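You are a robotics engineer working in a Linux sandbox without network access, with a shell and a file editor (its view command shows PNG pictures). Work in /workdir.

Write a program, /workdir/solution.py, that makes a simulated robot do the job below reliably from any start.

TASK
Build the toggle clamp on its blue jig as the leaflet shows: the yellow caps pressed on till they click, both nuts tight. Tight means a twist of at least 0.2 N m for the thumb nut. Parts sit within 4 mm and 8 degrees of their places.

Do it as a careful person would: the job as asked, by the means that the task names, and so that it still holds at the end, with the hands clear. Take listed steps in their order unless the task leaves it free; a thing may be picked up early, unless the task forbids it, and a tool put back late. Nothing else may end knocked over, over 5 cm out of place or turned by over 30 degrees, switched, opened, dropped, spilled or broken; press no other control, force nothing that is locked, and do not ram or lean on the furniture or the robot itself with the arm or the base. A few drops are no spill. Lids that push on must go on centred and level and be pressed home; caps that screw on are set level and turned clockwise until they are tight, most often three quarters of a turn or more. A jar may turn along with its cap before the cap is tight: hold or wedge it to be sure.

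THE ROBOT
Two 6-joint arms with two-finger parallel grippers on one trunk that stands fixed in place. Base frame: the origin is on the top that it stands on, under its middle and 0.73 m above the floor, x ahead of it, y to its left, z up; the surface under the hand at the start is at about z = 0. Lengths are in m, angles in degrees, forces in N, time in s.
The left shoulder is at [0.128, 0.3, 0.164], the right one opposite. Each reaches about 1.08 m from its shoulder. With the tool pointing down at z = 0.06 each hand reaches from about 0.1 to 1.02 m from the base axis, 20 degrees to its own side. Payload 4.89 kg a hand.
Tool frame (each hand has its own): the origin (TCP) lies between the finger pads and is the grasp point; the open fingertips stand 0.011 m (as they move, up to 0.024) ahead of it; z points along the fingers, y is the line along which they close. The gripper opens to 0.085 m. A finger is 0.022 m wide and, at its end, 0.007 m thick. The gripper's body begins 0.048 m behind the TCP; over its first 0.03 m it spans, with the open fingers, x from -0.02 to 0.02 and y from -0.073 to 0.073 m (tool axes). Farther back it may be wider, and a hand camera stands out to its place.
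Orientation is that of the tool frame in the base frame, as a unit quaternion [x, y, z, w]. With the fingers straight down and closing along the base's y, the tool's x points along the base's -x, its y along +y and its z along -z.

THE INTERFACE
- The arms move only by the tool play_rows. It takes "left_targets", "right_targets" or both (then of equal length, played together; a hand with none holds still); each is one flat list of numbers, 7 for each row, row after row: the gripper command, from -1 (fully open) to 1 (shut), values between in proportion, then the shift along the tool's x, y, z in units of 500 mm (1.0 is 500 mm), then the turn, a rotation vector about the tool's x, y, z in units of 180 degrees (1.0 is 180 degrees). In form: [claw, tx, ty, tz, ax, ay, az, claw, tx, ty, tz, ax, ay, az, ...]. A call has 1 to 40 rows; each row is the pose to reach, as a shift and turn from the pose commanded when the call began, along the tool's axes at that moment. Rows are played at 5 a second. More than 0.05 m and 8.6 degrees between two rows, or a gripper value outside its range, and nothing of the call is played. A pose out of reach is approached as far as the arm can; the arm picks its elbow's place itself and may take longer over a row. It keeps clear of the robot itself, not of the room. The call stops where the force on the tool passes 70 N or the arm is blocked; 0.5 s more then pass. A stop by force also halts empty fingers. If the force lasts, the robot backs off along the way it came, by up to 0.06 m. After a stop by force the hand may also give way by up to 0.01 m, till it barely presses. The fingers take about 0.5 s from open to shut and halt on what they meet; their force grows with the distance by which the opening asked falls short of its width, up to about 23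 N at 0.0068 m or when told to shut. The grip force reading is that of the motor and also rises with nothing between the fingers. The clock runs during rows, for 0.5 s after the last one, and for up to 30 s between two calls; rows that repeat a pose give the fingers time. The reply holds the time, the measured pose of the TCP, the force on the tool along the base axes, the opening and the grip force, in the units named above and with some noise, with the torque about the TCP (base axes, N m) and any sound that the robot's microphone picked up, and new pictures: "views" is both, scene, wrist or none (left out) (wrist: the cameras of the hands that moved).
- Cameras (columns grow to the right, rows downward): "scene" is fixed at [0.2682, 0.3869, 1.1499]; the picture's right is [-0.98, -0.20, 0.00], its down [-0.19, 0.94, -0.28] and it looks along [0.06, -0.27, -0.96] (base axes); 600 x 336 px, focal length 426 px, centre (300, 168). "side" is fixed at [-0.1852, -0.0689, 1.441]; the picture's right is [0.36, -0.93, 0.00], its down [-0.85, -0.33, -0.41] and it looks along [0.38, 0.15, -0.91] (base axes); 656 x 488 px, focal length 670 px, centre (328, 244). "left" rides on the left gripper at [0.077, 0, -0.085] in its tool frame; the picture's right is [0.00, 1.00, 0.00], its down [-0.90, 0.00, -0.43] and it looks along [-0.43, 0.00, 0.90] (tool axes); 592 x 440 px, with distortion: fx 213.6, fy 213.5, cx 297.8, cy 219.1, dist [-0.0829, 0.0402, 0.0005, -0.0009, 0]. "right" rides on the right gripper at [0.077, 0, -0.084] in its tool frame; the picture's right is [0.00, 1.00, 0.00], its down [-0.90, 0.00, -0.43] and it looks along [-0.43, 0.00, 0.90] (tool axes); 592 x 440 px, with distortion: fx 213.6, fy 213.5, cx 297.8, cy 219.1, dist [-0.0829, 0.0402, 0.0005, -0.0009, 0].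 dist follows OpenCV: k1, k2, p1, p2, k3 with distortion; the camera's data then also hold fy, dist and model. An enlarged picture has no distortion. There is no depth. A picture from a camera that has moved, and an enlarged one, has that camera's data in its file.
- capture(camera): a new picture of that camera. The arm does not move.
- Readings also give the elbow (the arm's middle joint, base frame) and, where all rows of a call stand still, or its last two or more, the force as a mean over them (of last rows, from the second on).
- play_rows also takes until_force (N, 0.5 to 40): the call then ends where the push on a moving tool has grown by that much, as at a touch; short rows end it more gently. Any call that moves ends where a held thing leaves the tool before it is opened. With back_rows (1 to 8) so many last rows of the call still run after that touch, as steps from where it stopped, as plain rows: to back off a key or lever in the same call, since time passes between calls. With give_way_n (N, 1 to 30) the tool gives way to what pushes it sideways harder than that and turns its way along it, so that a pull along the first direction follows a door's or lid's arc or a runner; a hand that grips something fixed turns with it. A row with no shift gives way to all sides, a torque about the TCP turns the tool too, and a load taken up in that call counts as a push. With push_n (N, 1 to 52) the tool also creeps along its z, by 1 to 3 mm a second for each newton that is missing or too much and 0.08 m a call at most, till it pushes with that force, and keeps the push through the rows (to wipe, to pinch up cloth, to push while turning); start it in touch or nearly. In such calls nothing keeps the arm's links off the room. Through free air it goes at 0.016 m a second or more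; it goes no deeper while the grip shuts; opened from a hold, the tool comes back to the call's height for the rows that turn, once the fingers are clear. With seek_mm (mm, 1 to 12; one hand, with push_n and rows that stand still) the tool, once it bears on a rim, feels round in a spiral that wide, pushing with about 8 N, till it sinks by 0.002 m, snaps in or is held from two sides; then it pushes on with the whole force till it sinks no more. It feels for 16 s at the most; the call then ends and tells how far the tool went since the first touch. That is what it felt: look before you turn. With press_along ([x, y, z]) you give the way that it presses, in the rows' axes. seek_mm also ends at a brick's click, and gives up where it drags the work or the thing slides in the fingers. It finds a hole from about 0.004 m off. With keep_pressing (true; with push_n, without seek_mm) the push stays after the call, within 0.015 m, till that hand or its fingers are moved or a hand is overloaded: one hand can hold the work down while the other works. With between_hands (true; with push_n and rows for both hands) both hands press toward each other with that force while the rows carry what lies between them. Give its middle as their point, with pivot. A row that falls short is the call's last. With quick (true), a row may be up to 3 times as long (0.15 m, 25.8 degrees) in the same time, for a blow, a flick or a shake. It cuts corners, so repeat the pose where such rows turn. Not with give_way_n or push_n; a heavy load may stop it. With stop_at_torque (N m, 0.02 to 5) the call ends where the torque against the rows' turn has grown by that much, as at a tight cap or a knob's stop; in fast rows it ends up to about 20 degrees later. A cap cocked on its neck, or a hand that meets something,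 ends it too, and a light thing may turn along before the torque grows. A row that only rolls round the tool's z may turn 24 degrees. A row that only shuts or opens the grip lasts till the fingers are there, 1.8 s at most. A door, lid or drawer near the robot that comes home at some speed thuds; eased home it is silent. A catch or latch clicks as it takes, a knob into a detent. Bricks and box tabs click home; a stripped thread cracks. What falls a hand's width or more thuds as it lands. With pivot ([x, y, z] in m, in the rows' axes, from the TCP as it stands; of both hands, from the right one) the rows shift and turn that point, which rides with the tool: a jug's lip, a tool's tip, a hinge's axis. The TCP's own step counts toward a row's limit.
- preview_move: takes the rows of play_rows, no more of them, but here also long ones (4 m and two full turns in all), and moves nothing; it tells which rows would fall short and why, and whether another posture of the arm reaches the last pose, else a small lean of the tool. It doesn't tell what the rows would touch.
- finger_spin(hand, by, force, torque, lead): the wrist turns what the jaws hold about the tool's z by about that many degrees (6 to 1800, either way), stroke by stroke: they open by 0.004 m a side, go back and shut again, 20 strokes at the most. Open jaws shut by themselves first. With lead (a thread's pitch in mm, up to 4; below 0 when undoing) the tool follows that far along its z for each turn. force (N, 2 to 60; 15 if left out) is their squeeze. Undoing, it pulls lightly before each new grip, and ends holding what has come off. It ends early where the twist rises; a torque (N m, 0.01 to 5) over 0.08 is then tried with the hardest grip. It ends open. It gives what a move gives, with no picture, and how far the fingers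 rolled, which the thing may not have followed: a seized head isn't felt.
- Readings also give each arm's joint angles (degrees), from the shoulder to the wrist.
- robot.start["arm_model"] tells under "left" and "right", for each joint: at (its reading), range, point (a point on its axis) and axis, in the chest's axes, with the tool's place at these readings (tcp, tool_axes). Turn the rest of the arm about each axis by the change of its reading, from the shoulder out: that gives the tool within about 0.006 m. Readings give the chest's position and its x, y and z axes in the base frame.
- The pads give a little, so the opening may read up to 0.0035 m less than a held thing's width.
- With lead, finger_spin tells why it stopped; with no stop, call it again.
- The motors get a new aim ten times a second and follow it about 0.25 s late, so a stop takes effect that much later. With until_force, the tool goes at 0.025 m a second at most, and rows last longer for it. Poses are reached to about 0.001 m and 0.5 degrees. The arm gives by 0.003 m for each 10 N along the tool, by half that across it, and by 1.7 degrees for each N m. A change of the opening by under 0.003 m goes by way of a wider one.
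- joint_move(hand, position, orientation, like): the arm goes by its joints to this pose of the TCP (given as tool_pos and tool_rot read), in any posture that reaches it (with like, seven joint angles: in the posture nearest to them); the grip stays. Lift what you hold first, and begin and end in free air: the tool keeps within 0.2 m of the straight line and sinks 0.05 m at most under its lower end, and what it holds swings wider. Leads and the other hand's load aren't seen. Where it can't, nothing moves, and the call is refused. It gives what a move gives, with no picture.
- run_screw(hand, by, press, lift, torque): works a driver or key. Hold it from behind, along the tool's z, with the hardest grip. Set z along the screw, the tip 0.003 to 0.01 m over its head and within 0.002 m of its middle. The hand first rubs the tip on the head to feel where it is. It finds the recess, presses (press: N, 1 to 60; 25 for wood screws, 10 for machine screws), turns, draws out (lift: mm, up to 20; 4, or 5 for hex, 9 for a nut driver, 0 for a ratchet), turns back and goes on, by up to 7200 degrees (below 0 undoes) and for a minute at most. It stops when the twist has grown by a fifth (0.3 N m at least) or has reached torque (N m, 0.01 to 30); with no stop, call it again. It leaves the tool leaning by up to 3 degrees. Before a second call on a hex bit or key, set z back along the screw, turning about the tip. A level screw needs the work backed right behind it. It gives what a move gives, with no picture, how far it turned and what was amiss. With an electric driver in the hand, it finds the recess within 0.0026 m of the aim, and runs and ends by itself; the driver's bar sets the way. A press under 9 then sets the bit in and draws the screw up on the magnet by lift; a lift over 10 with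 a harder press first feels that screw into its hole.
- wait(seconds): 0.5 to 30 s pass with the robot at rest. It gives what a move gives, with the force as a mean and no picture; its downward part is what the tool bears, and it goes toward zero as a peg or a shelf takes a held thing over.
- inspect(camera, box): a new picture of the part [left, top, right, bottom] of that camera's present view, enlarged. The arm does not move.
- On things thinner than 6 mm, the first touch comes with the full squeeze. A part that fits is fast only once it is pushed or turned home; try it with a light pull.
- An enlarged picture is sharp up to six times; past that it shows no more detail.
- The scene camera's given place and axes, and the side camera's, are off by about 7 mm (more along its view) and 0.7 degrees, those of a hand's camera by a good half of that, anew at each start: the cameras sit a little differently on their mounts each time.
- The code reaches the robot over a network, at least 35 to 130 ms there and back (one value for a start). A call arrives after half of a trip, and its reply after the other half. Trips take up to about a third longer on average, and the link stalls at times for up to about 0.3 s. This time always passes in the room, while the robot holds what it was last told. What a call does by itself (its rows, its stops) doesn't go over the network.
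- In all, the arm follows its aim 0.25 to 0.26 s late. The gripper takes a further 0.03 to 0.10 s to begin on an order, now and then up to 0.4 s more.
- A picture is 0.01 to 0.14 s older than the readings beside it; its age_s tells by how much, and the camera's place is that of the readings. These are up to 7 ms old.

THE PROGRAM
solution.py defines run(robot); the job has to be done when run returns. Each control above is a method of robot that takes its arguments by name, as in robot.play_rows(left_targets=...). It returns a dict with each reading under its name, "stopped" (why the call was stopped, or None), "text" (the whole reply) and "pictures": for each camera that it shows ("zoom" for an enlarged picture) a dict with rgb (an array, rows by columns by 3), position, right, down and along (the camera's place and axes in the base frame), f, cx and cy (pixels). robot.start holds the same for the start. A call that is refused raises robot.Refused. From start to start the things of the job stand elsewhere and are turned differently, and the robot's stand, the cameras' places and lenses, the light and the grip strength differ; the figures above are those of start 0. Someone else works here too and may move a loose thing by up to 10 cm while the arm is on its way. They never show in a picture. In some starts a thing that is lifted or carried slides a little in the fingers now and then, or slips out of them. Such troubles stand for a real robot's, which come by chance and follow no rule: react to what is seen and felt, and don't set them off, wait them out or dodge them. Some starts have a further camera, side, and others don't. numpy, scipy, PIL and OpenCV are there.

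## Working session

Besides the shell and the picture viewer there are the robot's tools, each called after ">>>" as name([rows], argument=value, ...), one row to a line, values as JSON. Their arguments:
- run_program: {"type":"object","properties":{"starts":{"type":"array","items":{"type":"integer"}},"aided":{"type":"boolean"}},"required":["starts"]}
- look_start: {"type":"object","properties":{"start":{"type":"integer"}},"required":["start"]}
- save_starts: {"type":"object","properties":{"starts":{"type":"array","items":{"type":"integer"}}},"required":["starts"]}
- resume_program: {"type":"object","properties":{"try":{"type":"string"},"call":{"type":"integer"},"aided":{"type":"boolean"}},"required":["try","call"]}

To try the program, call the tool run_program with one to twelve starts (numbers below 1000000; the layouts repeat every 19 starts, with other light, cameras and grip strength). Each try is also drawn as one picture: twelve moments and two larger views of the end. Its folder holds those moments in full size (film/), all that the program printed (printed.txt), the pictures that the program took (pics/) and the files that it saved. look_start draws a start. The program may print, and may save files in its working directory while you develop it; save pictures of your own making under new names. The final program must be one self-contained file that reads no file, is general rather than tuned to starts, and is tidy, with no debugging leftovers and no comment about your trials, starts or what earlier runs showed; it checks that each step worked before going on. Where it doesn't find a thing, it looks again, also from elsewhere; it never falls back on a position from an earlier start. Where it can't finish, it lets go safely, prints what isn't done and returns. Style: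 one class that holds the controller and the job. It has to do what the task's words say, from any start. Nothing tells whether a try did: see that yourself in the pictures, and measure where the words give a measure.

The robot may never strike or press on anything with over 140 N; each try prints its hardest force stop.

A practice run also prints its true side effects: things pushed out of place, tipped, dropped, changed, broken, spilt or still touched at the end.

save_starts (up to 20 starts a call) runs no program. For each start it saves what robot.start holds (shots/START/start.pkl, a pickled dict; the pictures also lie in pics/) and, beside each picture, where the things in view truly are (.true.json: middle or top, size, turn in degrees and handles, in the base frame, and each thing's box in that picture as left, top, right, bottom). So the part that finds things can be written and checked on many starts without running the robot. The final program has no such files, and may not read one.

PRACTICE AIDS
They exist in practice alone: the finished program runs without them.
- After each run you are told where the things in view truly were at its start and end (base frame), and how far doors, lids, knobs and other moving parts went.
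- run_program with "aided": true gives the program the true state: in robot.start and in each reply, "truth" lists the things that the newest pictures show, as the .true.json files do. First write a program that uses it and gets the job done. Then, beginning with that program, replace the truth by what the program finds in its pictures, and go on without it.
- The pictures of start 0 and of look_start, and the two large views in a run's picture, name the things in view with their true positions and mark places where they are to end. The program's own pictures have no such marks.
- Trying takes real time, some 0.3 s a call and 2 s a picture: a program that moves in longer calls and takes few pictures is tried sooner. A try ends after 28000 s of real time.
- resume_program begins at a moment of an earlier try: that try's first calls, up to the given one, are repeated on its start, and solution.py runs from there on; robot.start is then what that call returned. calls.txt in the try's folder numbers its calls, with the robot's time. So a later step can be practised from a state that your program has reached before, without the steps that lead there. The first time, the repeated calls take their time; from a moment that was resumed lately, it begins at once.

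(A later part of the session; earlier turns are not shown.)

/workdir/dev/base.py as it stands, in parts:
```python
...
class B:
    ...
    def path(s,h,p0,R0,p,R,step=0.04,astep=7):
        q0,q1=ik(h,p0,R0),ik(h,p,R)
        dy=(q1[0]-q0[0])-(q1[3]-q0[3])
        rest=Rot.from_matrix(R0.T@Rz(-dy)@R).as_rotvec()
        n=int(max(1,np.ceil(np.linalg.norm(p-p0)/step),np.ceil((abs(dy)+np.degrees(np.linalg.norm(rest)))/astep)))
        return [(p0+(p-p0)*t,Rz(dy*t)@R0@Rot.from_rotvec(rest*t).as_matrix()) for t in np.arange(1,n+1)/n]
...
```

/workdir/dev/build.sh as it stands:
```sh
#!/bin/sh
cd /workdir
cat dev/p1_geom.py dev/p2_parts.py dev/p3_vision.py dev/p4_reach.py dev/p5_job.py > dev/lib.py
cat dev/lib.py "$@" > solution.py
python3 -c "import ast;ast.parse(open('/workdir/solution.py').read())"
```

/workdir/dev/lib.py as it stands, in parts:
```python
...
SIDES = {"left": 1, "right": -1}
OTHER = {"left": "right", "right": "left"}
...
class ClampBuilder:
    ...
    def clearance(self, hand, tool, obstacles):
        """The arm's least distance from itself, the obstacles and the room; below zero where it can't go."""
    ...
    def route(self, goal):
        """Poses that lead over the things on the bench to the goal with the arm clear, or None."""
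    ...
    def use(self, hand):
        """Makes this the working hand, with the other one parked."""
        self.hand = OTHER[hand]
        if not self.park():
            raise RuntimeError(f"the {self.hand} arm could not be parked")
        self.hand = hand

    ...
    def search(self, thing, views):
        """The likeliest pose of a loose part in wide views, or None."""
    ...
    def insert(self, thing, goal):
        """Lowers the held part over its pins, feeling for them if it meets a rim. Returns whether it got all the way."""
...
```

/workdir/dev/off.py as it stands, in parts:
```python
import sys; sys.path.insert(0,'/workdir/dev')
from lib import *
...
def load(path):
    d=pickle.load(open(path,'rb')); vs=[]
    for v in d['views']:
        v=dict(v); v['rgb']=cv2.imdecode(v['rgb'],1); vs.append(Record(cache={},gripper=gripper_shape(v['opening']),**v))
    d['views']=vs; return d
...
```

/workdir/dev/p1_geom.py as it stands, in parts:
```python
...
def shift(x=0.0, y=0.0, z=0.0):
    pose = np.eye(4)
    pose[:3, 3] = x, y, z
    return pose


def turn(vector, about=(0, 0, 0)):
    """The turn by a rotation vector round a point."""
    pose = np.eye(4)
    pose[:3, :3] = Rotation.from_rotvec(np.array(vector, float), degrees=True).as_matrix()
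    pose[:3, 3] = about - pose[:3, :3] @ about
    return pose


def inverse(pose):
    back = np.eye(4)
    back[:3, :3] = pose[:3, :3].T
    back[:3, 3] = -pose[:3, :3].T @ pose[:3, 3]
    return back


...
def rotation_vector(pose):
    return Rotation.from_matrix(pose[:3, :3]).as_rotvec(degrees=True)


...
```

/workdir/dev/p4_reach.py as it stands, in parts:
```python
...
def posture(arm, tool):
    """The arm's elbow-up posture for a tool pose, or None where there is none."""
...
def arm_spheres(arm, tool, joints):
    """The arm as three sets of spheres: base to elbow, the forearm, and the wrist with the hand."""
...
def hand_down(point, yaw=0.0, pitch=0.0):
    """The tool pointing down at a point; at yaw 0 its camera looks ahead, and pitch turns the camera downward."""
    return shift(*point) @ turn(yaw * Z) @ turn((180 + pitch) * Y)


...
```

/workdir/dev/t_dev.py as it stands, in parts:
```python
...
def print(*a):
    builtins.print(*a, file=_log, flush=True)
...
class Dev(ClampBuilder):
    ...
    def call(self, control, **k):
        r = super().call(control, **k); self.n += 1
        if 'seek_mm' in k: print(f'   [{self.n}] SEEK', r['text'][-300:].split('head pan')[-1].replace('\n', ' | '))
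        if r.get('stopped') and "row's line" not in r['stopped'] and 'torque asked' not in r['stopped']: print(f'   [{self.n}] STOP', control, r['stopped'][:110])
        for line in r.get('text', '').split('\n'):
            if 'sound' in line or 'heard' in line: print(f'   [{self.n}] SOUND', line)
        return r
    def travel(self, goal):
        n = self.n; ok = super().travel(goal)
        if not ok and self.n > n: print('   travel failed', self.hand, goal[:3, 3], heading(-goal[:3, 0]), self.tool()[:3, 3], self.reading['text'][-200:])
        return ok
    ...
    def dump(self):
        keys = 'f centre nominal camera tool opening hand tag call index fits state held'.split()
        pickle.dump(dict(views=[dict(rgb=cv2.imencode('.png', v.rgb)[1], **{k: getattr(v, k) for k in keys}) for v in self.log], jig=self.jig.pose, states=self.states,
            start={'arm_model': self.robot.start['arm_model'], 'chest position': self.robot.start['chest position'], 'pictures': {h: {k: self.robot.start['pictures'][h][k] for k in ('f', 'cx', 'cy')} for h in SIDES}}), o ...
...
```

```bash
cd /workdir; ls runs | grep 014; for s in 8 16 13; do echo "=== $s"; cut -c1-170 runs/014_start$s/log.txt | head -24; cat runs/014_start$s/printed.txt | tail -5; done; tail -3 runs/014_start13/calls.txt
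```

```text
014_start0
014_start11
014_start12
014_start13
014_start15
014_start16
014_start2
014_start3
014_start4
014_start5
014_start6
014_start8
=== 8
stock foot [176.4 338.1  22.7] y86.7 t0.2; arm [415.9 397.3  25.7] y6.3 t0.7; link [281.1 317.   25.9] y74.5 t1.1; handle [ 483.6 -569.2   21.9] y-71.8 t108.8; left cap [
[35] t=67.0 real=301 == foot
   [39] fit v15 examine foot 1 [175.9 338.2  21.9] y86.8 t0.3 0.69 [0.69]
   [39] fit v15 examine foot 10 [175.9 338.2  21.9] y86.8 t0.3 0.69 [0.69]
   travel failed right [199.83 336.72  90.45] -93.21417141681933 [208.2 339.9 123.4] m; short by 0.006 m and 7.0 degrees)
right joints allow a turn about the tool's z of: [0.0, -10.0]
chest position: [0.0, 0.0001, 0.1639]
chest axes: [[1.0, 0.0, 0.0], [0.0, 1.0, 0.0], [0.0, 0.0, 1.0]]
   [44] fit v16 examine foot 1 [176.1 338.1  21.9] y86.8 t0.4 0.67 [0.67]
   [44] fit v16 examine foot 10 [176.1 338.1  21.9] y86.8 t0.4 0.67 [0.67]
   travel failed right [199.87 336.65  90.52] -93.20014240511303 [207.5 339.7 124.5] m; short by 0.006 m and 7.0 degrees)
right joints allow a turn about the tool's z of: [0.0, -10.0]
chest position: [0.0, 0.0001, 0.1639]
chest axes: [[1.0, 0.0, 0.0], [0.0, 1.0, 0.0], [0.0, 0.0, 1.0]]
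   [49] fit v17 examine foot 1 [176.1 338.1  21.9] y86.8 t0.3 0.67 [0.67]
   [49] fit v17 examine foot 10 [176.1 338.1  21.9] y86.8 t0.3 0.67 [0.67]
   travel failed right [199.96 336.59  90.46] -93.20913166007972 [208.2 339.3 123.6] m; short by 0.006 m and 7.0 degrees)
right joints allow a turn about the tool's z of: [0.0, -10.0]
chest position: [0.0, 0.0001, 0.1639]
chest axes: [[1.0, 0.0, 0.0], [0.0, 1.0, 0.0], [0.0, 0.0, 1.0]]
   [54] fit v18 examine foot 1 [176.2 337.9  21.9] y86.8 t0.4 0.67 [0.67]
   [54] fit v18 examine foot 10 [176.2 337.9  21.9] y86.8 t0.4 0.67 [0.67]
   travel failed right [200.   336.44  90.5 ] -93.195230371392 [207.9 339.2 124.3] m; short by 0.006 m and 7.0 degrees)
right joints allow a turn about the tool's z of: [0.0, -10.0]
=== 16
stock foot [ 451.5 -378.8   36.8] y-179.8 t164.0; arm [424.4 347.3  25.6] y-95.9 t1.0; link [335.1 351.7  22.9] y-151.7 t159.0; handle [ 483.3 -382.1   16.6] y138.7 t4.1;
[34] t=69.5 real=320 == foot
   [36] fit v15 examine foot 1 [ 454.  -377.1   37.4] y-179.1 t165.9 0.28 [0.28]
   [36] fit v15 examine foot 10 [ 454.  -377.1   37.4] y-179.1 t165.9 0.28 [0.28]
stock foot [216.  347.9  33.6] y13.7 t1.5; arm [424.3 347.6  25.6] y-96.0 t1.1; link [336.3 350.3  22.7] y-152.1 t160.3; handle [ 483.5 -382.    16.4] y138.7 t3.4; left c
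   [55] fit v23 examine foot 1 [214.8 348.4  32. ] y13.4 t0.6 0.65 [0.65]
   [55] fit v23 examine foot 10 [214.8 348.4  32. ] y13.4 t0.6 0.65 [0.66]
   travel failed right [220.11 325.48  98.31] -166.62999398684983 [218.6 339.6 161.8] short by 0.003 m and 8.0 degrees)
right joints allow a turn about the tool's z of: [110.0, 0.0]
chest position: [0.0001, 0.0001, 0.1638]
chest axes: [[1.0, 0.0, 0.0], [0.0, 1.0, 0.0], [0.0, 0.0, 1.0]]
   [63] fit v24 examine foot 1 [215.  348.1  31.9] y13.3 t0.7 0.66 [0.67]
   [63] fit v24 examine foot 10 [215.  348.1  31.9] y13.3 t0.7 0.66 [0.67]
   travel failed right [220.3  325.39  98.35] -166.7020926453648 [217.1 339.7 162.1] short by 0.002 m and 8.0 degrees)
right joints allow a turn about the tool's z of: [100.0, 0.0]
chest position: [0.0001, 0.0001, 0.1638]
chest axes: [[1.0, 0.0, 0.0], [0.0, 1.0, 0.0], [0.0, 0.0, 1.0]]
   [71] fit v25 examine foot 1 [215.  348.1  31.7] y13.3 t0.7 0.66 [0.66]
   [71] fit v25 examine foot 10 [215.  348.1  31.7] y13.3 t0.7 0.66 [0.66]
   travel failed right [220.26 325.39  98.34] -166.685918239492 [216.7 339.9 162.2] short by 0.003 m and 8.0 degrees)
right joints allow a turn about the tool's z of: [100.0, 0.0]
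chest position: [0.0001, 0.0001, 0.1638]
chest axes: [[1.0, 0.0, 0.0], [0.0, 1.0, 0.0], [0.0, 0.0, 1.0]]
   [79] fit v26 examine foot 1 [215.1 348.1  31.8] y13.3 t0.7 0.67 [0.67]
=== 13
stock foot [508.6 493.1  29.3] y-88.3 t158.1; arm [430.2 341.   25.6] y-170.9 t0.5; link [182.9 322.7  15.8] y113.1 t1.1; handle [ 571.7 -179.2    5. ] y-142.5 t0.9; left
[35] t=69.9 real=276 == foot
   [38] fit v15 examine foot 1 [509.2 491.4  32.6] y-84.7 t156.0 0.08 [0.08]
   [38] fit v15 examine foot 10 [459.5 481.6  31. ] y-177.9 t162.6 0.35 [0.35]
38 108.9 s inspect
39 115.7 s play_rows
40 115.9 s inspect
```

```bash
cd /workdir; for s in 0 4; do echo "=== $s"; grep -n "" runs/014_start$s/log.txt | sed -n '/== link/,$p' | cut -c1-170 | head -24; tail -4 runs/014_start$s/log.txt; done; for s in 2 3 11; do ls runs/014_start$s; done
```

```text
=== 0
20:[80] t=220.7 real=1100 == link
21:   [85] fit v23 examine link 1 [185.4 390.8  15.4] y-57.8 t0.2 0.86 [0.86]
22:   travel failed right [197.17 404.76  81.61] 49.340929052829324 [198.5 405.5  85.4] hort by 0.003 m and 0.0 degrees)
23:right joints allow a turn about the tool's z of: [10.0, 0.0]
24:chest position: [-0.0001, -0.0002, 0.1639]
25:chest axes: [[1.0, 0.0, 0.0], [0.0, 1.0, 0.0], [0.0, 0.0, 1.0]]
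26:   [95] fit v24 examine link 1 [184.3 391.5  19.5] y-61.1 t167.5 0.05 [0.05]
27:   [95] fit v24 examine link 13 [148.6 359.8  15.1] y-59.7 t0.3 0.79 [0.79]
28:   travel failed left [181.94 329.72  61.25] -42.70621512385743 [180.  328.3  62. ] ow: [-0.0087, -0.411, 0.5821]
29:left joints allow a turn about the tool's z of: [150.0, -190.0]
30:chest position: [-0.0001, -0.0002, 0.1639]
31:chest axes: [[1.0, 0.0, 0.0], [0.0, 1.0, 0.0], [0.0, 0.0, 1.0]]
32:   travel failed left [157.04 343.6  140.22] 117.29378487614255 [172.2 331.8 142.5] bow: [-0.0087, -0.411, 0.5821]
33:left joints allow a turn about the tool's z of: [300.0, -40.0]
34:chest position: [-0.0001, -0.0002, 0.1639]
35:chest axes: [[1.0, 0.0, 0.0], [0.0, 1.0, 0.0], [0.0, 0.0, 1.0]]
36:   travel failed left [164.1  350.03 140.22] 147.29378487614258 [172.2 331.8 142.5] bow: [-0.0087, -0.411, 0.5821]
37:left joints allow a turn about the tool's z of: [300.0, -40.0]
38:chest position: [-0.0001, -0.0002, 0.1639]
39:chest axes: [[1.0, 0.0, 0.0], [0.0, 1.0, 0.0], [0.0, 0.0, 1.0]]
40:   travel failed left [157.47 342.83 140.99] 116.74655794764648 [159.2 330.9 193.1] _elbow: [-0.0087, -0.411, 0.5821]
41:left joints allow a turn about the tool's z of: [20.0, 0.0]
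42:chest position: [-0.0001, -0.0002, 0.1639]
43:chest axes: [[1.0, 0.0, 0.0], [0.0, 1.0, 0.0], [0.0, 0.0, 1.0]]
chest axes: [[1.0, 0.0, 0.0], [0.0, 1.0, 0.0], [0.0, 0.0, 1.0]]
The hands are not clear: there is no place to put the link down.
Not done: link, handle, left cap, right cap, strap, left nut, right nut.
end 302 885.2 2345
=== 4
32:[107] t=356.3 real=1278 == link
33:   [112] fit v31 examine link 1 [181.6 235.1  15. ] y-47.5 t4.4 0.84 [0.85]
34:   [117] fit v32 pick link 1 [181.8 235.1  16.1] y-47.2 t0.9 0.67 [0.72 0.63]
35:   travel failed right [196.41 260.6   77.19] 59.86874748582275 [203.4 249.5 103.2] short by 0.014 m and 1.0 degrees)
36:right joints allow a turn about the tool's z of: [130.0, 0.0]
37:chest position: [0.0001, -0.0001, 0.164]
38:chest axes: [[1.0, 0.0, 0.0], [0.0, 1.0, 0.0], [0.0, 0.0, 1.0]]
39:   [125] fit v33 examine link 1 [181.7 235.1  15.6] y-47.5 t5.2 0.84 [0.85]
40:   [130] fit v34 pick link 1 [182.1 235.1  15.6] y-47.5 t0.5 0.75 [0.81 0.68]
41:   travel failed right [196.91 261.18  76.33] 59.47918898669106 [200.3 258.6  98.4]  short by 0.004 m and 0.0 degrees)
42:right joints allow a turn about the tool's z of: [40.0, 0.0]
43:chest position: [0.0001, -0.0001, 0.164]
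44:chest axes: [[1.0, 0.0, 0.0], [0.0, 1.0, 0.0], [0.0, 0.0, 1.0]]
45:   [137] fit v35 examine link 1 [181.7 234.7  15.5] y-47.5 t4.7 0.85 [0.86]
46:   [142] fit v36 pick link 1 [182.  234.8  15.2] y-47.6 t0.3 0.82 [0.79 0.86]
47:   [147] fit v37 pick link 1 [181.9 234.9  15.7] y-47.6 t0.5 0.83 [0.72 0.86 0.91]
48:   [150] grasp link right fits True cost 25.9 yaw 59 lean 30 w 17.9 True
49:   travel failed right [336.84 -67.43 106.77] 15.702702791941622 [182.9 237.7  62.5]  short by 0.024 m and 0.0 degrees)
50:right joints allow a turn about the tool's z of: [20.0, 0.0]
51:chest position: [0.0001, -0.0001, 0.164]
52:chest axes: [[1.0, 0.0, 0.0], [0.0, 1.0, 0.0], [0.0, 0.0, 1.0]]
53:   travel failed right [182.9  237.7  111.89] 59.27160471336154 [182.8 237.7  62.5]  short by 0.026 m and 0.0 degrees)
54:right joints allow a turn about the tool's z of: [20.0, 0.0]
55:chest position: [0.0001, -0.0001, 0.164]
chest axes: [[1.0, 0.0, 0.0], [0.0, 1.0, 0.0], [0.0, 0.0, 1.0]]
The hands are not clear: there is no place to put the link down.
Not done: link, handle, left cap, right cap, strap, left nut, right nut.
end 281 788.9 2225
log.txt
pics
printed.txt
solution.py
log.txt
pics
printed.txt
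solution.py
log.txt
pics
printed.txt
solution.py
```

```bash
cd /workdir; for s in 2 3 11 12 15; do echo "=== $s $(stat -c '%y' runs/014_start$s/log.txt | cut -c12-19)"; tail -3 runs/014_start$s/log.txt | cut -c1-200; tail -3 runs/014_start$s/printed.txt; ls runs/014_start$s/pics | wc -l; done; for s in 0 4 5 6 8 13 16; do echo $s $(stat -c '%y' runs/014_start$s/log.txt | cut -c12-19) $(tail -1 runs/014_start$s/log.txt | cut -c1-60); done; dmesg 2>/dev/null | tail -5; ps aux --sort=-rss | head -5; cat /sys/fs/cgroup/memory.peak /sys/fs/cgroup/memory.events 2>/dev/null
```

```text
=== 2 17:46:59
   [56] verified v18+0 foot True apart 1.7 [0.91] [-0.44 -0.22 -0.  ]
[56] t=139.5 real=319 == arm
   [58] fit v19 examine arm 1 [434.5 263.6  25.3] y-116.5 t0.5 0.66 [0.67]
48
=== 3 18:02:36
   NO PLAN handle [579.8 153.5  22.3] y1.2 t90.5
   [94] fit v27 examine handle 1 [575.8 154.9  22.6] y-0.5 t86.5 0.00 [0.]
   [94] fit v27 examine handle 5 [637.2  37.7  21.7] y-68.1 t90.4 0.27 [0.31]
78
=== 11 17:47:02
stock foot [ 353.9 -377.2   37.9] y-179.3 t165.2; arm [428.3 336.9  26. ] y53.8 t0.8; link [202.2 123.8   9.1] y83.7 t91.4; handle [ 454.9 -260.    16.5] y14.6 t2.8; left cap [180.8  -7.2   6.6] y-0.1
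[39] t=73.3 real=360 == foot
38
=== 12 18:02:22
[86] t=266.7 real=1175 == handle
stock handle [  37.5 -487.9   23.3] y-160.0 t92.2; left cap [ 155.5 -134.8    6.3] y-0.2 t0.4; right cap [ 195.7 -368.9    6.5] y-0.1 t1.7; strap [ 318.3 -405.9   20.4] y120.1 t6.6; left nut [ 371.4 -
   NO PLAN handle [  37.5 -487.9   23.3] y-160.0 t92.2
86
=== 15 18:02:23
stock foot [501.1 282.7  39.2] y-91.2 t154.6; arm [300.5 224.4  25.6] y-8.4 t0.3; link [520.4  39.9  25.6] y96.1 t0.6; handle [ 383.4 -279.9   15.8] y-165.3 t2.7; left cap [ 543.1 -104.5    7. ] y0.1 
   [62] fit v26 examine foot 1 [503.  279.8  35.2] y-93.2 t152.7 0.28 [0.37]
   [62] fit v26 examine foot 10 [500.9 276.5  31.4] y-86.4 t163.3 0.33 [0.33]
74
0 18:20:37 end 302 885.2 2345
4 18:19:02 end 281 788.9 2225
5 18:30:58 end 275 1183.0 2937
6 18:25:12 end 244 986.5 2649
8 18:01:36 end 79 290.0 1176
13 17:47:01 [38] fit v15 examine foot 10 [459.5 481.6 31. ] y-177.9
16 18:12:41 end 119 460.8 1869
USER       PID %CPU %MEM    VSZ   RSS TTY      STAT START   TIME COMMAND
root         1  0.7  0.3  67636 13480 ?        S<Ll 15:50   1:17 /process_api --firecracker-init --addr 0.0.0.0:2024 --max-ws-buffer-size 32768 --block-local-connections --log-vsock-port 5002 --control-vsock-port 5001 --listen-vsock-port 2024 --tcp-readiness-only --auth-required
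agent    21084  0.0  0.1   7112  4204 ?        R    18:32   0:00 ps aux --sort=-rss
agent      447  0.0  0.0   6032  3492 ?        Ss   15:50   0:00 bash /dev/fd/3
```

```bash
cd /workdir; for s in 5 6; do echo "=== $s"; grep -v "fit v\|^chest\|joints allow" runs/014_start$s/log.txt | cut -c1-150; done
```

```text
=== 5
stock foot [173.9 187.7  30.7] y173.4 t2.3; arm [259.  414.3  25.7] y30.2 t0.4; link [533.2 110.7  25.6] y153.5 t1.7; handle [ 498.3 -262.6   16.5] y-
[37] t=70.4 real=295 == foot
   [44] grasp foot left fits True cost 6.7 yaw -6 lean 9 w 6.0 True
   [45] STOP play_rows stopped in row 8 (left hand): the held thing left the tool; the commanded pose is now the measured one
   [45] LOST foot [191.2 185.2 108.5] [169.4 187.4  27.9] y173.3 t5.8
   travel failed left [273.89  66.27  73.48] 89.91042330783544 [191.2 185.2 108.5]  [-0.0001, -0.0001, 0.164]
stopped in row 8 (left hand): the held thing left the tool; the commanded pose is now the measured one
   [52] grasp foot left fits True cost 6.6 yaw -7 lean 9 w 5.8 True
   [55] load v19 True 0.82 [-0.11  0.31  1.88] [-0.58 -0.25  0.25] w 5.8
   [57] insert foot True calls 1 [-0.68  0.    0.3 ] [0.0, -0.8, -3.9]
   [61] verified v20+0 foot True apart 1.2 [0.85] [-0.37 -0.31 -0.  ]
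[61] t=189.0 real=1033 == arm
   [71] grasp arm right fits True cost 0.6 yaw 169 lean 0 w 17.9 True
   [74] load v23 True 0.85 [-0.14  0.05  3.41] [-0.56  1.51 -0.02] w 17.9
   [78] SEEK  | the right tool went since the first touch: [0.0004, 0.002, -0.0012] | chest position: [-0.0001, -0.0001, 0.164] | chest axes: [[1.0, 0
   [78] STOP play_rows stopped in row 3 (right hand): it sank and bears again, or is held from two sides; the commanded pose is now t
   [79] insert arm True calls 4 [ 0.6   1.55 -0.13] [0.2, -0.5, 3.0]
   [83] verified v24+0 arm True apart 1.3 [0.7] [0.17 1.18 0.  ]
[83] t=261.7 real=1153 == link
   [90] grasp link right fits True cost 8.6 yaw -99 lean 0 w 17.9 True
   [93] load v27 True 0.79 [0.05 0.17 1.21] [0.44 0.37 0.21] w 17.9
   [96] insert link True calls 2 [ 0.21 -0.01 -0.42] [-0.6, -1.1, 1.9]
   [100] verified v28+0 link True apart 0.5 [0.9] [ 0.   -0.37  0.  ]
[100] t=320.1 real=1245 == handle
   [108] grasp handle right fits True cost 3.0 yaw -38 lean 3 w 22.4 True
   [111] load v31 True 0.75 [-0.03  0.6  -1.71] [-3.75 -1.14 -0.04] w 22.0
   [115] insert handle True calls 3 [ 1.92  1.07 -0.41] [-1.3, -0.4, 0.7]
   [124] verified v32+2 handle False apart 2.6 [0.79 0.84 0.81] [ 0.31  0.41 -0.13]
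   [131] grasp handle right fits True cost 0.1 yaw -48 lean 1 w 22.0 True
   [133] load v37 True 0.76 [ 0.03  0.48 -0.04] [-4.09 -0.61 -0.16] w 22.0
   [135] insert handle True calls 1 [0.6  0.7  1.02] [-1.8, -1.7, 5.3]
   [139] verified v38+0 handle True apart 1.7 [0.84] [1.  0.9 0. ]
[139] t=489.1 real=1843 == left cap
   [147] grasp left cap right fits True cost 3.3 yaw -148 lean 0 w 15.5 True
   [149] load v41 True 0.79 [-0.43  0.11  0.57] [-0.07  0.01 -0.21] w 15.5
   [151] insert left cap True calls 1 [ 0.22 -0.17  1.04] [0.6, -0.1, 0.9]
   [152] SOUND heard: snap
   [156] verified v42+0 left cap True apart 0.3 [0.9] [ 0.22 -0.23 -0.  ]
[156] t=541.2 real=1911 == right cap
   [163] grasp right cap right fits True cost 4.0 yaw 116 lean 0 w 16.0 True
   [165] load v45 True 0.82 [-0.29  0.07 -1.29] [-0.14 -0.07 -0.03] w 16.0
   [167] insert right cap True calls 1 [0.72 0.68 0.4 ] [-2.1, 2.3, 5.4]
   [168] SOUND heard: snap
   [172] verified v46+0 right cap True apart 0.8 [0.92] [ 0.65  0.42 -0.  ]
[172] t=587.3 real=1979 == strap
   [182] grasp strap right fits True cost 3.3 yaw -57 lean 8 w 18.9 True
   [185] load v49 True 0.73 [-0.71  0.15  0.23] [-0.52 -0.09  0.09] w 18.9
   [188] insert strap True calls 2 [ 1.05  0.93 -0.28] [-1.0, -2.5, 6.2]
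   [194] verified v50+1 strap True apart 0.9 [0.69 0.79] [0.92 0.13 0.  ]
[194] t=652.0 real=2059 == left nut
   [205] grasp left nut right fits True cost 1.6 yaw 110 lean 0 w 84.8 False
   [217] grasp left nut right fits True cost 1.6 yaw -55 lean 1 w 25.4 True
   [219] load v58 True 0.89 [-0.72  0.06  0.7 ] [ 0.19 -0.46 -0.09] w 25.4
   [221] insert left nut True calls 1 [ 0.38 -0.25  7.2 ] [3.0, 0.4, 0.2]
   [222] spin 360 False 360.0 [312.6  99.   92.4] w 37.7
   [225] spin 1440 False 940.0 [312.8  99.7  90.5] w 37.7
   [228] spin 720 False 720.0 [312.4 100.3  89. ] w 37.7
   [231] spin 720 True 141.0 [312.5 100.2  88.5] w 37.7
   [235] screwed left nut True [ 0.08  0.58 -0.01]
[235] t=916.9 real=2518 == right nut
   [242] grasp right nut right fits True cost 1.6 yaw 89 lean 1 w 24.6 True
   [243] STOP play_rows stopped in row 8 (right hand): the held thing left the tool; the commanded pose is now the measured one
   [243] LOST right nut [441.8  -2.7 111.2] [441.9  -3.4  32.1] y-0.7 t0.5
   travel failed right [312.56  25.17 103.83] 90.04150398918617 [441.8  -2.7 111.2] [-0.0003, -0.0001, 0.164]
stopped in row 8 (right hand): the held thing left the tool; the commanded pose is now the measured one
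   [256] grasp right nut right fits True cost 1.7 yaw -74 lean 0 w 25.7 True
   [258] load v69 True 0.87 [-0.56  0.06  0.59] [ 0.85 -0.5   0.13] w 25.7
   [260] insert right nut True calls 1 [0.43 0.2  6.68] [0.0, 0.1, 0.9]
   [261] spin 360 False 360.0 [312.8  25.7  91. ] w 38.6
   [264] spin 1440 False 1100.0 [312.9  25.1  91.5] w 38.6
   [267] spin 720 False 720.0 [313.3  25.4  89.9] w 38.6
   [270] spin 720 True 11.0 [313.1  24.7  88.2] w 38.6
   [274] screwed right nut True [0.52 0.21 0.42]
The clamp is built: both caps clicked, both nuts are tight.
end 275 1183.0 2937
=== 6
stock foot [179.6 306.2  27.9] y113.7 t7.6; arm [387.4 390.8  26. ] y96.7 t0.7; link [167.6  47.1  15.5] y-85.7 t0.6; handle [ 480.  -211.4   15.3] y-
[37] t=69.1 real=168 == foot
   travel failed left [149.73 275.72 174.9 ] -134.42851884016932 [158.3 262.3 170.8] ight_elbow: [-0.0128, -0.4129, 0.5834]
   travel failed left [176.52 306.95 180.92] 165.57148115983068 [158.3 262.3 170.8] ight_elbow: [-0.0128, -0.4129, 0.5834]
   travel failed left [220.64 317.61 174.9 ] 15.571481159830682 [158.3 262.3 170.8] ight_elbow: [-0.0128, -0.4129, 0.5834]
   travel failed left [168.95 264.87 174.9 ] -104.42851884016932 [158.3 262.3 170.8] ight_elbow: [-0.0128, -0.4129, 0.5834]
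   travel failed left [177.32 308.36 180.92] 135.5714811598307 [158.3 262.3 170.8] ight_elbow: [-0.0128, -0.4129, 0.5834]
   travel failed left [205.67 280.57 176.52] 135.5714811598307 [158.3 262.3 170.8] ight_elbow: [-0.0128, -0.4129, 0.5834]
   travel failed left [191.01 265.09 174.9 ] -74.42851884016932 [158.3 262.3 170.8] ight_elbow: [-0.0128, -0.4129, 0.5834]
   travel failed left [178.72 309.19 180.92] 105.57148115983068 [158.3 262.3 170.8] ight_elbow: [-0.0128, -0.4129, 0.5834]
   [86] grasp foot left fits True cost 11.2 yaw -64 lean 14 w 6.1 True
   [90] load v17 True 0.77 [-0.02  0.13  0.88] [-0.77 -2.54 -0.35] w 6.1
   [92] insert foot True calls 1 [-0.15  0.15  1.06] [-0.3, 0.6, -2.2]
   [96] verified v18+0 foot True apart 1.5 [0.79] [ 0.08  0.16 -0.  ]
[96] t=179.4 real=954 == arm
   [104] grasp arm left fits True cost 0.9 yaw -124 lean 1 w 17.9 True
   [107] load v21 True 0.75 [-0.26  0.05  0.55] [-0.67 -0.53 -0.28] w 17.9
   [110] insert arm True calls 2 [-0.07 -0.66 -0.3 ] [-0.1, -1.3, -1.9]
   [114] verified v22+0 arm True apart 1.0 [0.79] [-0.21 -0.74 -0.  ]
[114] t=259.0 real=1088 == link
   [122] grasp link left fits True cost 7.9 yaw -158 lean 0 w 18.1 True
   [124] load v25 True 0.79 [-0.24 -0.08  2.62] [ 0.26  0.06 -0.13] w 18.1
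   [127] insert link True calls 2 [ 0.02 -0.38 -0.67] [-1.1, 1.1, 2.0]
   [131] verified v26+0 link True apart 0.3 [0.91] [ 0.03 -0.14  0.  ]
[131] t=315.3 real=1179 == handle
   [138] grasp handle left fits True cost 0.3 yaw -0 lean 0 w 22.2 True
   [140] load v29 True 0.70 [-0.05 -0.17 -0.28] [-0.47  0.27 -0.13] w 22.2
   [142] insert handle True calls 1 [ 0.07 -0.52  0.16] [0.6, 0.5, 2.1]
   [146] verified v30+0 handle True apart 1.3 [0.81] [0.46 0.11 0.  ]
[146] t=363.8 real=1261 == left cap
   [153] grasp left cap left fits True cost 4.0 yaw 26 lean 0 w 15.7 True
   [155] load v33 True 0.80 [-0.69 -0.09 -1.7 ] [-0.08 -0.01 -0.31] w 15.7
   [157] insert left cap True calls 1 [ 0.63 -0.06  0.55] [0.0, 0.8, 0.9]
   [158] SOUND heard: snap
   [162] verified v34+0 left cap True apart 0.4 [0.94] [-0.14  0.22 -0.  ]
[162] t=414.6 real=1347 == right cap
   [171] grasp right cap right fits True cost 3.4 yaw -59 lean 0 w 16.2 True
   [173] load v37 True 0.77 [-0.57  0.03  0.83] [-0.01 -0.14  0.02] w 16.2
   [175] insert right cap True calls 1 [0.02 0.97 0.75] [-0.2, -1.9, 5.1]
   [176] SOUND heard: snap
   [180] verified v38+0 right cap True apart 0.6 [0.89] [ 0.02  0.68 -0.  ]
[180] t=520.4 real=1844 == strap
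   [187] grasp strap right fits True cost 2.4 yaw 81 lean 1 w 18.7 True
   [189] load v41 True 0.72 [-0.79  0.07  0.29] [-0.63 -0.38 -0.03] w 18.7
   [192] insert strap True calls 2 [ 0.04 -0.09 -0.65] [-0.2, -0.3, 1.8]
   [196] verified v42+0 strap True apart 0.6 [0.77] [-0.28 -0.4   0.  ]
[196] t=567.2 real=1907 == left nut
   [203] grasp left nut right fits True cost 1.6 yaw 2 lean 1 w 24.8 True
   [205] load v45 True 0.87 [-0.34  0.12  0.28] [-0.57 -0.82  0.01] w 24.8
   [207] insert left nut True calls 1 [0.08 0.67 6.62] [-0.1, -0.4, 0.5]
   [208] spin 360 False 360.0 [313.4 100.8  91.5] w 37.2
   [211] spin 1440 False 1000.0 [312.6 100.1  91.4] w 37.1
   [214] spin 720 False 720.0 [313.   99.9  88.8] w 37.6
   [217] spin 720 True 110.0 [313.5  99.5  89.1] w 37.4
   [221] screwed left nut True [ 0.46 -0.35 -0.22]
[221] t=780.1 real=2327 == right nut
   [228] grasp right nut right fits True cost 1.6 yaw -65 lean 1 w 24.6 True
   [230] load v52 True 0.80 [-0.38  0.04  2.33] [ 0.26 -0.18  0.14] w 24.6
   [232] insert right nut True calls 1 [-0.29 -0.41  7.36] [-0.2, 0.2, 0.4]
   [233] spin 360 False 360.0 [312.6  24.3  94.1] w 36.9
   [236] spin 1440 False 1130.0 [312.6  24.7  91.2] w 37.6
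   [239] spin 720 True 671.0 [313.1  24.3  88.8] w 37.4
   [243] screwed right nut True [-0.06 -0.47 -0.53]
The clamp is built: both caps clicked, both nuts are tight.
end 244 986.5 2649
```

```bash
cd /workdir
cat > dev/t_prev.py <<'E'
def run(robot):
    b = Dev(robot); rng = np.random.default_rng(int(robot.start['left_tool_pos'][0] * 1e4)); out = []
    for hand in ('right', 'left'):
        b.use(hand); side = SIDES[hand]
        b.travel(hand_down((330, 60 * side, 200), 0))
        obstacles = b.obstacles(OTHER[hand], b.aim[OTHER[hand]])
        for kind, centre in (('other', b.arm[OTHER[hand]].base), ('own', b.arm[hand].base), ('pole', np.zeros(3))):
            n = 0
            for tries in range(20000):
                r, a = rng.uniform(70, 230), rng.uniform(-70, 70)
                p = (centre[0] + r * np.cos(np.radians(a)), centre[1] + r * np.sin(np.radians(a)), rng.uniform(25, 130))
                tool = shift(*p) @ turn(np.r_[rng.normal(0, 18, 2), 0]) @ hand_down((0, 0, 0), rng.uniform(-180, 180))
                c = b.clearance(hand, tool, obstacles)
                if not 2 < c < 45: continue
                poses = b.route(tool)
                if poses is None: continue
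                poses = poses + [tool]
                if len(poses) > 40: continue
                steps = [inverse(b.aim[hand]) @ pose for pose in poses]
                rows = [np.r_[-1, s[:3, 3] / 500, rotation_vector(s) / 180] for s in steps]
                try: rep = robot.preview_move(**{hand + '_targets': np.concatenate(rows).tolist()})
                except robot.Refused as e: print('refused', e); continue
                out.append(dict(hand=hand, kind=kind, poses=poses, other=b.aim[OTHER[hand]], rep={k: v for k, v in rep.items() if k != 'pictures'}))
                n += 1
                if n == 50: break
    pickle.dump((out, b.arm), open('prev.pkl', 'wb'))
E
dev/build.sh dev/t_dev.py dev/t_prev.py
```

```text
(no output)
```

>>> run_program(starts=[0])

```text
start 0: the program ran to its end; ended at 57 s after 305 calls; force stops 0; side effects: none; picture: runs/015_start0/film.png
truly, at the start (base frame, m): clamp foot middle [0.297, 0.333, 0.032], turned -127.0 degrees; clamp arm middle [0.548, 0.133, 0.023], turned 4.0 degrees; short link middle [0.186, 0.391, 0.015], turned -58.0 degrees; clamp handle middle [0.425, -0.276, 0.017], turned 178.0 degrees; cover strap middle [0.553, 0.015, 0.014], turned -134.0 degrees; pivot cap middle [0.22, 0.167, 0.016], turned -20.0 degrees; pivot cap middle [0.169, 0.097, 0.006], turned 34.0 degrees; thumb nut middle [0.235, -0.194, 0.017], turned -79.0 degrees; thumb nut middle [0.42, -0.169, 0.017], turned 70.0 degrees; toggle clamp leaflet middle [0.649, 0.43, 0.133], turned -91.0 degrees; clamp jig middle [0.35, 0.07, 0.025], turned -90.0 degrees; toggle clamp kit board middle [0.373, 0.07, 0.006], turned -90.0 degrees
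truly, at the end (base frame, m): clamp foot middle [0.297, 0.333, 0.032], turned -127.0 degrees; clamp arm middle [0.548, 0.133, 0.023], turned 4.0 degrees; short link middle [0.186, 0.391, 0.015], turned -58.0 degrees; clamp handle middle [0.425, -0.276, 0.017], turned 178.0 degrees; cover strap middle [0.553, 0.015, 0.014], turned -134.0 degrees; pivot cap middle [0.22, 0.167, 0.016], turned -20.0 degrees; pivot cap middle [0.169, 0.097, 0.006], turned 34.0 degrees; thumb nut middle [0.235, -0.194, 0.017], turned -79.0 degrees; thumb nut middle [0.42, -0.169, 0.017], turned 70.0 degrees; clamp jig middle [0.35, 0.07, 0.025], turned -90.0 degrees; toggle clamp kit board middle [0.373, 0.07, 0.006], turned -90.0 degrees
```

```bash
cd /workdir/dev; cat > /tmp/a.py <<'E'
import sys; sys.path.insert(0,'/workdir/dev')
from off import *
out,arm=pickle.load(open('/workdir/runs/015_start0/prev.pkl','rb'))
print(len(out), arm['left'])
import collections
c=collections.Counter(); ex={}
for o in out:
    k=re.sub(r'[-\d.]+','#',o['rep']['text'])[:90]; c[k,o['kind']]+=1; ex[k]=o['rep']
for k,v in c.most_common(14): print(v,k)
for k in list(ex)[:4]: print(ex[k])
E
python3 /tmp/a.py | cut -c1-1500
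```

```text
300 namespace(base=array([ 59.9, 419.8, 163.9]), side=np.float64(-1.0), offset=np.float64(133.98706), upper=425.03703700250736, fore=392.05233628533944, wrist=np.float64(100.01223999999999), hand=np.float64(242.00872))
84 ('every row is in reach', 'pole')
67 ('every row is in reach', 'other')
58 ('every row is in reach', 'own')
7 ("left hand would fall short: row #, # (row #: the arm would meet the robot's body; short by", 'own')
6 ("right hand would fall short: row #, # (row #: the arm would meet the robot's body; short b", 'own')
5 ("right hand would fall short: row #, #, #, # (row #: the arm would meet the robot's body; s", 'own')
4 ('left hand would fall short: row #, #, #, # (row #: the arm would meet the other arm; short', 'other')
3 ('right hand would fall short: row #, #, # (row #: the arm would meet the other arm; short b', 'other')
3 ("right hand would fall short: row #, #, # (row #: the arm would meet the robot's body; shor", 'own')
3 ("right hand would fall short: row #, #, #, #, # (row #: the arm would meet the robot's body", 'own')
3 ('left hand would fall short: row #, # (row #: the arm would meet the other arm; short by # ', 'other')
3 ("left hand would fall short: row #, #, #, #, # (row #: the arm would meet the robot's body;", 'own')
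3 ("left hand would fall short: row #, #, # (row #: the arm would meet the robot's body; short", 'own')
2 ('right hand would fall short: row #, #, #, #, #, #, #, #, #, #, # (row #: joint # at its en', 'other')
{'stopped': None, 'text': 'right hand would fall short: row 26, 27, 28, 29, 30, 31, 32, 33, 34, 35, 36 (row 26: joint 6 at its end (1 is at the shoulder); short by 0.005 m and 62.0 degrees; no clear posture reaches the last pose from here; it does with the tool turned by [-5.0, 13.0, 5.0] degrees about the base axes)', 'right hand would fall short': 'row 26, 27, 28, 29, 30, 31, 32, 33, 34, 35, 36 (row 26: joint 6 at its end (1 is at the shoulder); short by 0.005 m and 62.0 degrees; no clear posture reaches the last pose from here; it does with the tool turned by [-5.0, 13.0, 5.0] degrees about the base axes)'}
{'stopped': None, 'text': 'every row is in reach', 'every row is in reach': ''}
{'stopped': None, 'text': 'right hand would fall short: row 24, 25, 26, 27, 28, 29, 30, 31, 32 (row 24: joint 6 at its end (1 is at the shoulder); short by 0.002 m and 51.0 degrees; another posture of the arm reaches the last pose)', 'right hand would fall short': 'row 24, 25, 26, 27, 28, 29, 30, 31, 32 (row 24: joint 6 at its end (1 is at the shoulder); short by 0.002 m and 51.0 degrees; another posture of the arm reaches the last pose)'}
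{'stopped': None, 'text': 'right hand would fall short: row 18, 19, 20, 21 (row 18: the arm would meet the other arm; short by 0.009 m and 2.0 degrees; no clear posture reaches the last pose from here; it does with the tool turned by [6.0, 14.0, -2.0] degrees about the base axes)', 'right hand would fall short': 'row 18, 19, 20, 21 (row 18: the arm would meet the other arm; short by 0.009 m and 2.0 degrees; no clear posture reaches the last pose from here; it does with the tool turned by [6.0, 14.0, -2.0] degrees about the base axes)'}
```

```bash
cd /workdir/dev; cat > /tmp/a.py <<'E'
import sys; sys.path.insert(0,'/workdir/dev')
from off import *
out,arm=pickle.load(open('/workdir/runs/015_start0/prev.pkl','rb'))
import collections
why=collections.defaultdict(list)
for o in out:
    m=re.search(r'\(row (\d+): ([^;]*); short by ([\d.]+) m and ([\d.]+)',o['rep']['text'])
    if not m: continue
    r=int(m[1])-1; h=o['hand']; res=[]
    for k in (r-1,r):
        tool=o['poses'][k]; j=posture(arm[h],tool); inner,mid,outer=arm_spheres(arm[h],tool,j)
        oth=np.vstack(arm_spheres(arm[OTHER[h]],o['other'],posture(arm[OTHER[h]],o['other'])))
        def g(a,b):
            D=cdist(a[:,:3],b[:,:3])-a[:,3:]-b[:,3]; i=np.unravel_index(D.argmin(),D.shape); return f'{D.min():4.0f}({i[0]:2d},{i[1]:2d})'
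        res.append(f'oi{g(outer,inner)} om{g(outer[7:],mid[:11])} oo{g(outer,oth)} mo{g(mid,oth)} r{j.roll:5.0f}')
    why[m[2][:30]].append(f'{h[0]} {o["kind"][:3]} {r}/{len(o["poses"])} {m[3]} {m[4]:>4} '+' | '.join(res))
for k,v in why.items():
    print(k,len(v)); print('\n'.join(v[:16]))
E
python3 /tmp/a.py
```

```text
joint 6 at its end (1 is at th 21
r oth 23/34 0.005 66.0 oi 286( 0,25) om 109( 0,10) oo  98(17, 9) mo 103(16,17) r -112 | oi 286( 0,25) om 108( 0,10) oo  91(17, 9) mo  94(16,17) r -118
r oth 26/35 0.003 64.0 oi 286( 0,25) om 118( 0,10) oo  89(17,11) mo 160(16,17) r -121 | oi 286( 0,25) om 116( 0,10) oo  78(17,11) mo 145(16,17) r -126
r oth 25/33 0.004 59.0 oi 286( 0,25) om  99( 0,10) oo  80( 0,17) mo  67(16,17) r -115 | oi 286( 0,25) om  99( 0,10) oo  71( 0,16) mo  59(16,17) r -121
r oth 23/34 0.004 65.0 oi 286( 0,25) om 106( 0,10) oo  83(17,11) mo 106(16,17) r -111 | oi 286( 0,25) om 106( 0,10) oo  74(17,11) mo  95(16,17) r -118
r own 25/36 0.005 62.0 oi 101(11,10) om 102( 0,10) oo 688( 0,17) mo 418( 0,25) r  126 | oi  94(11,10) om 102( 0,10) oo 696( 0,17) mo 405( 0,25) r  129
r own 24/32 0.006 89.0 oi  79(11,11) om 109( 0,10) oo 745( 0,11) mo 394( 0,25) r  102 | oi  68(11,11) om 109( 0,10) oo 749( 0,11) mo 383( 0,25) r  104
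r pol 24/33 0.003 64.0 oi 275( 0,21) om 108( 0,10) oo  70(11,11) mo 144(16,17) r -113 | oi 275( 0,21) om 107( 0,10) oo  54(11,11) mo 138(16,17) r -119
r pol 23/27 0.003 63.0 oi 165( 0,16) om 112( 0,10) oo 222(11,11) mo 321(16,17) r -116 | oi 161( 0,16) om 111( 0,10) oo 223(11,11) mo 324(16,17) r -122
r pol 23/32 0.002 51.0 oi 154( 0,16) om 119( 0,10) oo 244(11,11) mo 354(16,17) r -129 | oi 153( 0,16) om 119( 0,10) oo 242(11,11) mo 353(16,17) r -136
r pol 25/40 0.003 54.0 oi 201( 0,17) om 102( 0,10) oo 244( 3,17) mo 301(16,18) r -124 | oi 197( 0,17) om 101( 0,10) oo 230( 3,17) mo 299(16,18) r -128
r pol 25/32 0.002 48.0 oi 164( 0,16) om 127( 0,10) oo 221(11,11) mo 359(16,18) r -132 | oi 168( 0,16) om 127( 0,10) oo 218(11,11) mo 354(16,18) r -139
r pol 26/36 0.002 68.0 oi 215(14, 8) om  94( 0,10) oo 182( 3,17) mo 267(16,18) r -107 | oi 212(14, 7) om  92( 0,10) oo 182( 3,17) mo 274(16,18) r -111
r pol 24/34 0.002 57.0 oi 133( 0,15) om 115( 0,10) oo 214(11,11) mo 364(16,17) r -118 | oi 127( 0,15) om 116( 0,10) oo 216(11,11) mo 370(16,17) r -125
l oth 27/29 0.004 62.0 oi 286( 0,22) om  99( 0,10) oo  32(17,11) mo  86(16,14) r  112 | oi 286( 0,22) om 102( 0,10) oo  28(17,11) mo  84(16,11) r  118
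l oth 25/39 0.005 66.0 oi 286( 0,25) om 104( 0,10) oo  37( 0,16) mo  24(16,16) r  110 | oi 286( 0,25) om 105( 0,10) oo  32( 0,15) mo  19(16,15) r  116
l oth 24/31 0.005 64.0 oi 286( 0,25) om 102( 0,10) oo  88( 0,17) mo  77(16,17) r  112 | oi 286( 0,25) om 102( 0,10) oo  80( 0,17) mo  69(16,17) r  118
the arm would meet the other a 24
r oth 23/27 0.007  1.0 oi 286( 0,25) om 116( 0,10) oo  47( 0,14) mo  36(16,14) r  142 | oi 286( 0,25) om 114( 0,10) oo  26( 0, 9) mo  16(16, 9) r  147
r oth 17/21 0.009  2.0 oi 286( 0,25) om 110( 0,10) oo  26(14, 8) mo  45(16,16) r  -38 | oi 286( 0,25) om 109( 0,10) oo  12(14, 8) mo  32(16,16) r  -42
r oth 18/24 0.005  1.0 oi 286( 0,25) om 109( 0,10) oo  37(14, 4) mo  29(16,16) r  -16 | oi 286( 0,25) om 109( 0,10) oo  21(14, 4) mo  19(16,16) r  -19
r oth 16/21 0.009  2.0 oi 286( 0,25) om 118( 0,10) oo  39(14,11) mo 116(16,17) r  -41 | oi 286( 0,25) om 116( 0,10) oo  22(14,11) mo  95(16,17) r  -45
r oth 24/26 0.021  0.0 oi 286( 0,25) om 114( 0,10) oo  22(16, 3) mo  24(16, 9) r   27 | oi 286( 0,25) om 114( 0,10) oo  20(16, 1) mo  13(16, 9) r   27
r oth 15/18 0.018  0.0 oi 286( 0,25) om 117( 0,10) oo  13(16,11) mo  88(16,15) r   66 | oi 286( 0,25) om 117( 0,10) oo  13(16,11) mo  84(16,15) r   66
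r oth 21/23 0.032  5.0 oi 286( 0,25) om 120( 0,10) oo  22(14, 6) mo  66(16,16) r  -35 | oi 286( 0,25) om 120( 0,10) oo  13(14, 4) mo  65(16,16) r  -39
r oth 16/23 0.021  5.0 oi 271( 0,20) om  95( 0,10) oo  32(14,11) mo 103(16,11) r  -16 | oi 271( 4,25) om  96( 0,10) oo  22(14,11) mo  91(16,11) r  -19
r oth 19/24 0.012  1.0 oi 286( 0,25) om 120( 0,10) oo  35(11, 8) mo  85(16,16) r  118 | oi 286( 0,25) om 120( 0,10) oo  17(11, 7) mo  77(16,16) r  122
r oth 25/30 0.017 283.0 oi 286( 0,25) om 123( 0,10) oo  34(17, 7) mo  92(16,16) r -114 | oi 286( 0,25) om 121( 0,10) oo  22(17, 5) mo  87(16,16) r -120
r oth 22/25 0.013  0.0 oi 286( 0,25) om 110( 0,10) oo   7(17, 6) mo  35(16,16) r  -88 | oi 286( 0,25) om 111( 0,10) oo   8(17, 4) mo  31(16,15) r  -88
r oth 25/32 0.007 175.0 oi 286( 0,25) om 122( 0,10) oo  80(17,11) mo 148(16,17) r -119 | oi 286( 0,25) om 120( 0,10) oo  71(17,11) mo 135(16,17) r -124
r pol 25/30 0.005 142.0 oi 286( 0,25) om 113( 0,10) oo  49(17,11) mo 107(16,17) r -114 | oi 286( 0,25) om 112( 0,10) oo  34(11,11) mo  87(16,17) r -118
l oth 22/26 0.025  5.0 oi 286( 0,25) om 109( 0,10) oo  30( 0,14) mo  20(16,14) r   47 | oi 286( 0,25) om 111( 0,10) oo  30( 0, 9) mo  19(16, 8) r   51
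l oth 18/22 0.018  3.0 oi 286( 0,25) om 116( 0,10) oo  31(11, 7) mo  53(16,16) r   28 | oi 286( 0,25) om 116( 0,10) oo  16(11, 4) mo  44(16,16) r   32
l oth 17/19 0.009  0.0 oi 286( 0,25) om  99( 0,10) oo  28(16, 7) mo  53(16,17) r  -77 | oi 286( 0,25) om  97( 0,10) oo  13(16, 6) mo  51(16,16) r  -79
the arm would meet the robot's 46
r oth 26/29 0.017  0.0 oi 286( 0,25) om 126( 0,10) oo  40(17, 5) mo 111(16,15) r -105 | oi 286( 0,25) om 127( 0,10) oo  40(18, 1) mo 103(16, 5) r -105
r oth 21/23 0.017  0.0 oi 286( 0,25) om 140( 0,10) oo  34(18, 1) mo 117(16,11) r   -9 | oi 286( 0,25) om 140( 0,10) oo  35(18, 0) mo 111(16,11) r   -9
r own 16/20 0.017  8.0 oi  28(11,11) om 113( 0,10) oo 453(16,11) mo 470(16,17) r  119 | oi   8(11,11) om 112( 0,10) oo 469(11,11) mo 474(16,16) r  121
r own 27/35 0.008 176.0 oi  86(11,11) om 107( 0,10) oo 750(11,11) mo 477( 0,25) r  105 | oi  76(11,11) om 107( 0,10) oo 754(11,11) mo 472( 0,25) r  105
r own 27/29 0.004  1.0 oi  27(16,10) om 105( 0,10) oo 666( 0,11) mo 295( 0,20) r    9 | oi  16(16,10) om 105( 0,10) oo 664( 0,11) mo 282( 0,20) r    7
r own 19/23 0.008  2.0 oi  54(14, 7) om  43( 9,10) oo 493( 0,11) mo 481(16,11) r  -35 | oi  35(14, 3) om  39( 9,10) oo 483( 0,11) mo 471(16,11) r  -35
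r own 14/20 0.013  1.0 oi  25(14,11) om 118( 0,10) oo 584(14,11) mo 416( 0,25) r  -65 | oi   6(14,11) om 115( 0,10) oo 595(14,11) mo 405( 0,25) r  -71
r own 24/26 0.021  0.0 oi  28(14, 7) om  88( 0,10) oo 357( 3,11) mo 424(16,16) r  -93 | oi  32(14, 3) om  89( 0,10) oo 352( 3,11) mo 420(16,11) r  -93
r own 23/29 0.006  0.0 oi  33(14,11) om 121( 0,10) oo 750( 0,17) mo 356( 0,25) r  -78 | oi  22(14,11) om 120( 0,10) oo 757( 0,17) mo 367( 0,25) r  -83
r own 14/16 0.01  3.0 oi  53(11,11) om 106( 0,10) oo 340(16,11) mo 407(16,18) r  102 | oi  30(11,11) om 106( 0,10) oo 356(16,11) mo 422(16,17) r  102
r own 17/19 0.014  5.0 oi  35(11,10) om  98( 0,10) oo 422(16,11) mo 438(16,17) r  127 | oi  20(11,10) om  97( 0,10) oo 437(16,11) mo 444(16,17) r  130
r own 23/26 0.016  7.0 oi  33(11,11) om 112( 0,10) oo 697( 0,11) mo 324( 0,25) r   89 | oi  19(11,11) om 112( 0,10) oo 698( 0,11) mo 313( 0,25) r   90
r own 19/23 0.016  3.0 oi  25(18,11) om 118( 0,10) oo 713(18,11) mo 464( 0,25) r  -72 | oi  16(18,11) om 116( 0,10) oo 718(18,11) mo 484( 0,25) r  -75
r own 16/20 0.004  1.0 oi  38(14, 8) om  70( 9,10) oo 472( 0,11) mo 459(16,11) r  -61 | oi  20(14, 7) om  68( 9,10) oo 466( 0,11) mo 453(16,11) r  -65
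r own 25/30 0.007 169.0 oi  75(11,11) om 108( 0,10) oo 700(11,11) mo 401( 0,25) r  117 | oi  64(11,11) om 108( 0,10) oo 706(11,11) mo 384( 0,25) r  119
r own 11/14 0.01  3.0 oi  43(14,11) om 113( 0,10) oo 515(17,11) mo 524(16,18) r  -88 | oi  26(14,10) om 111( 0,10) oo 521(17,11) mo 512( 0,25) r  -98
```

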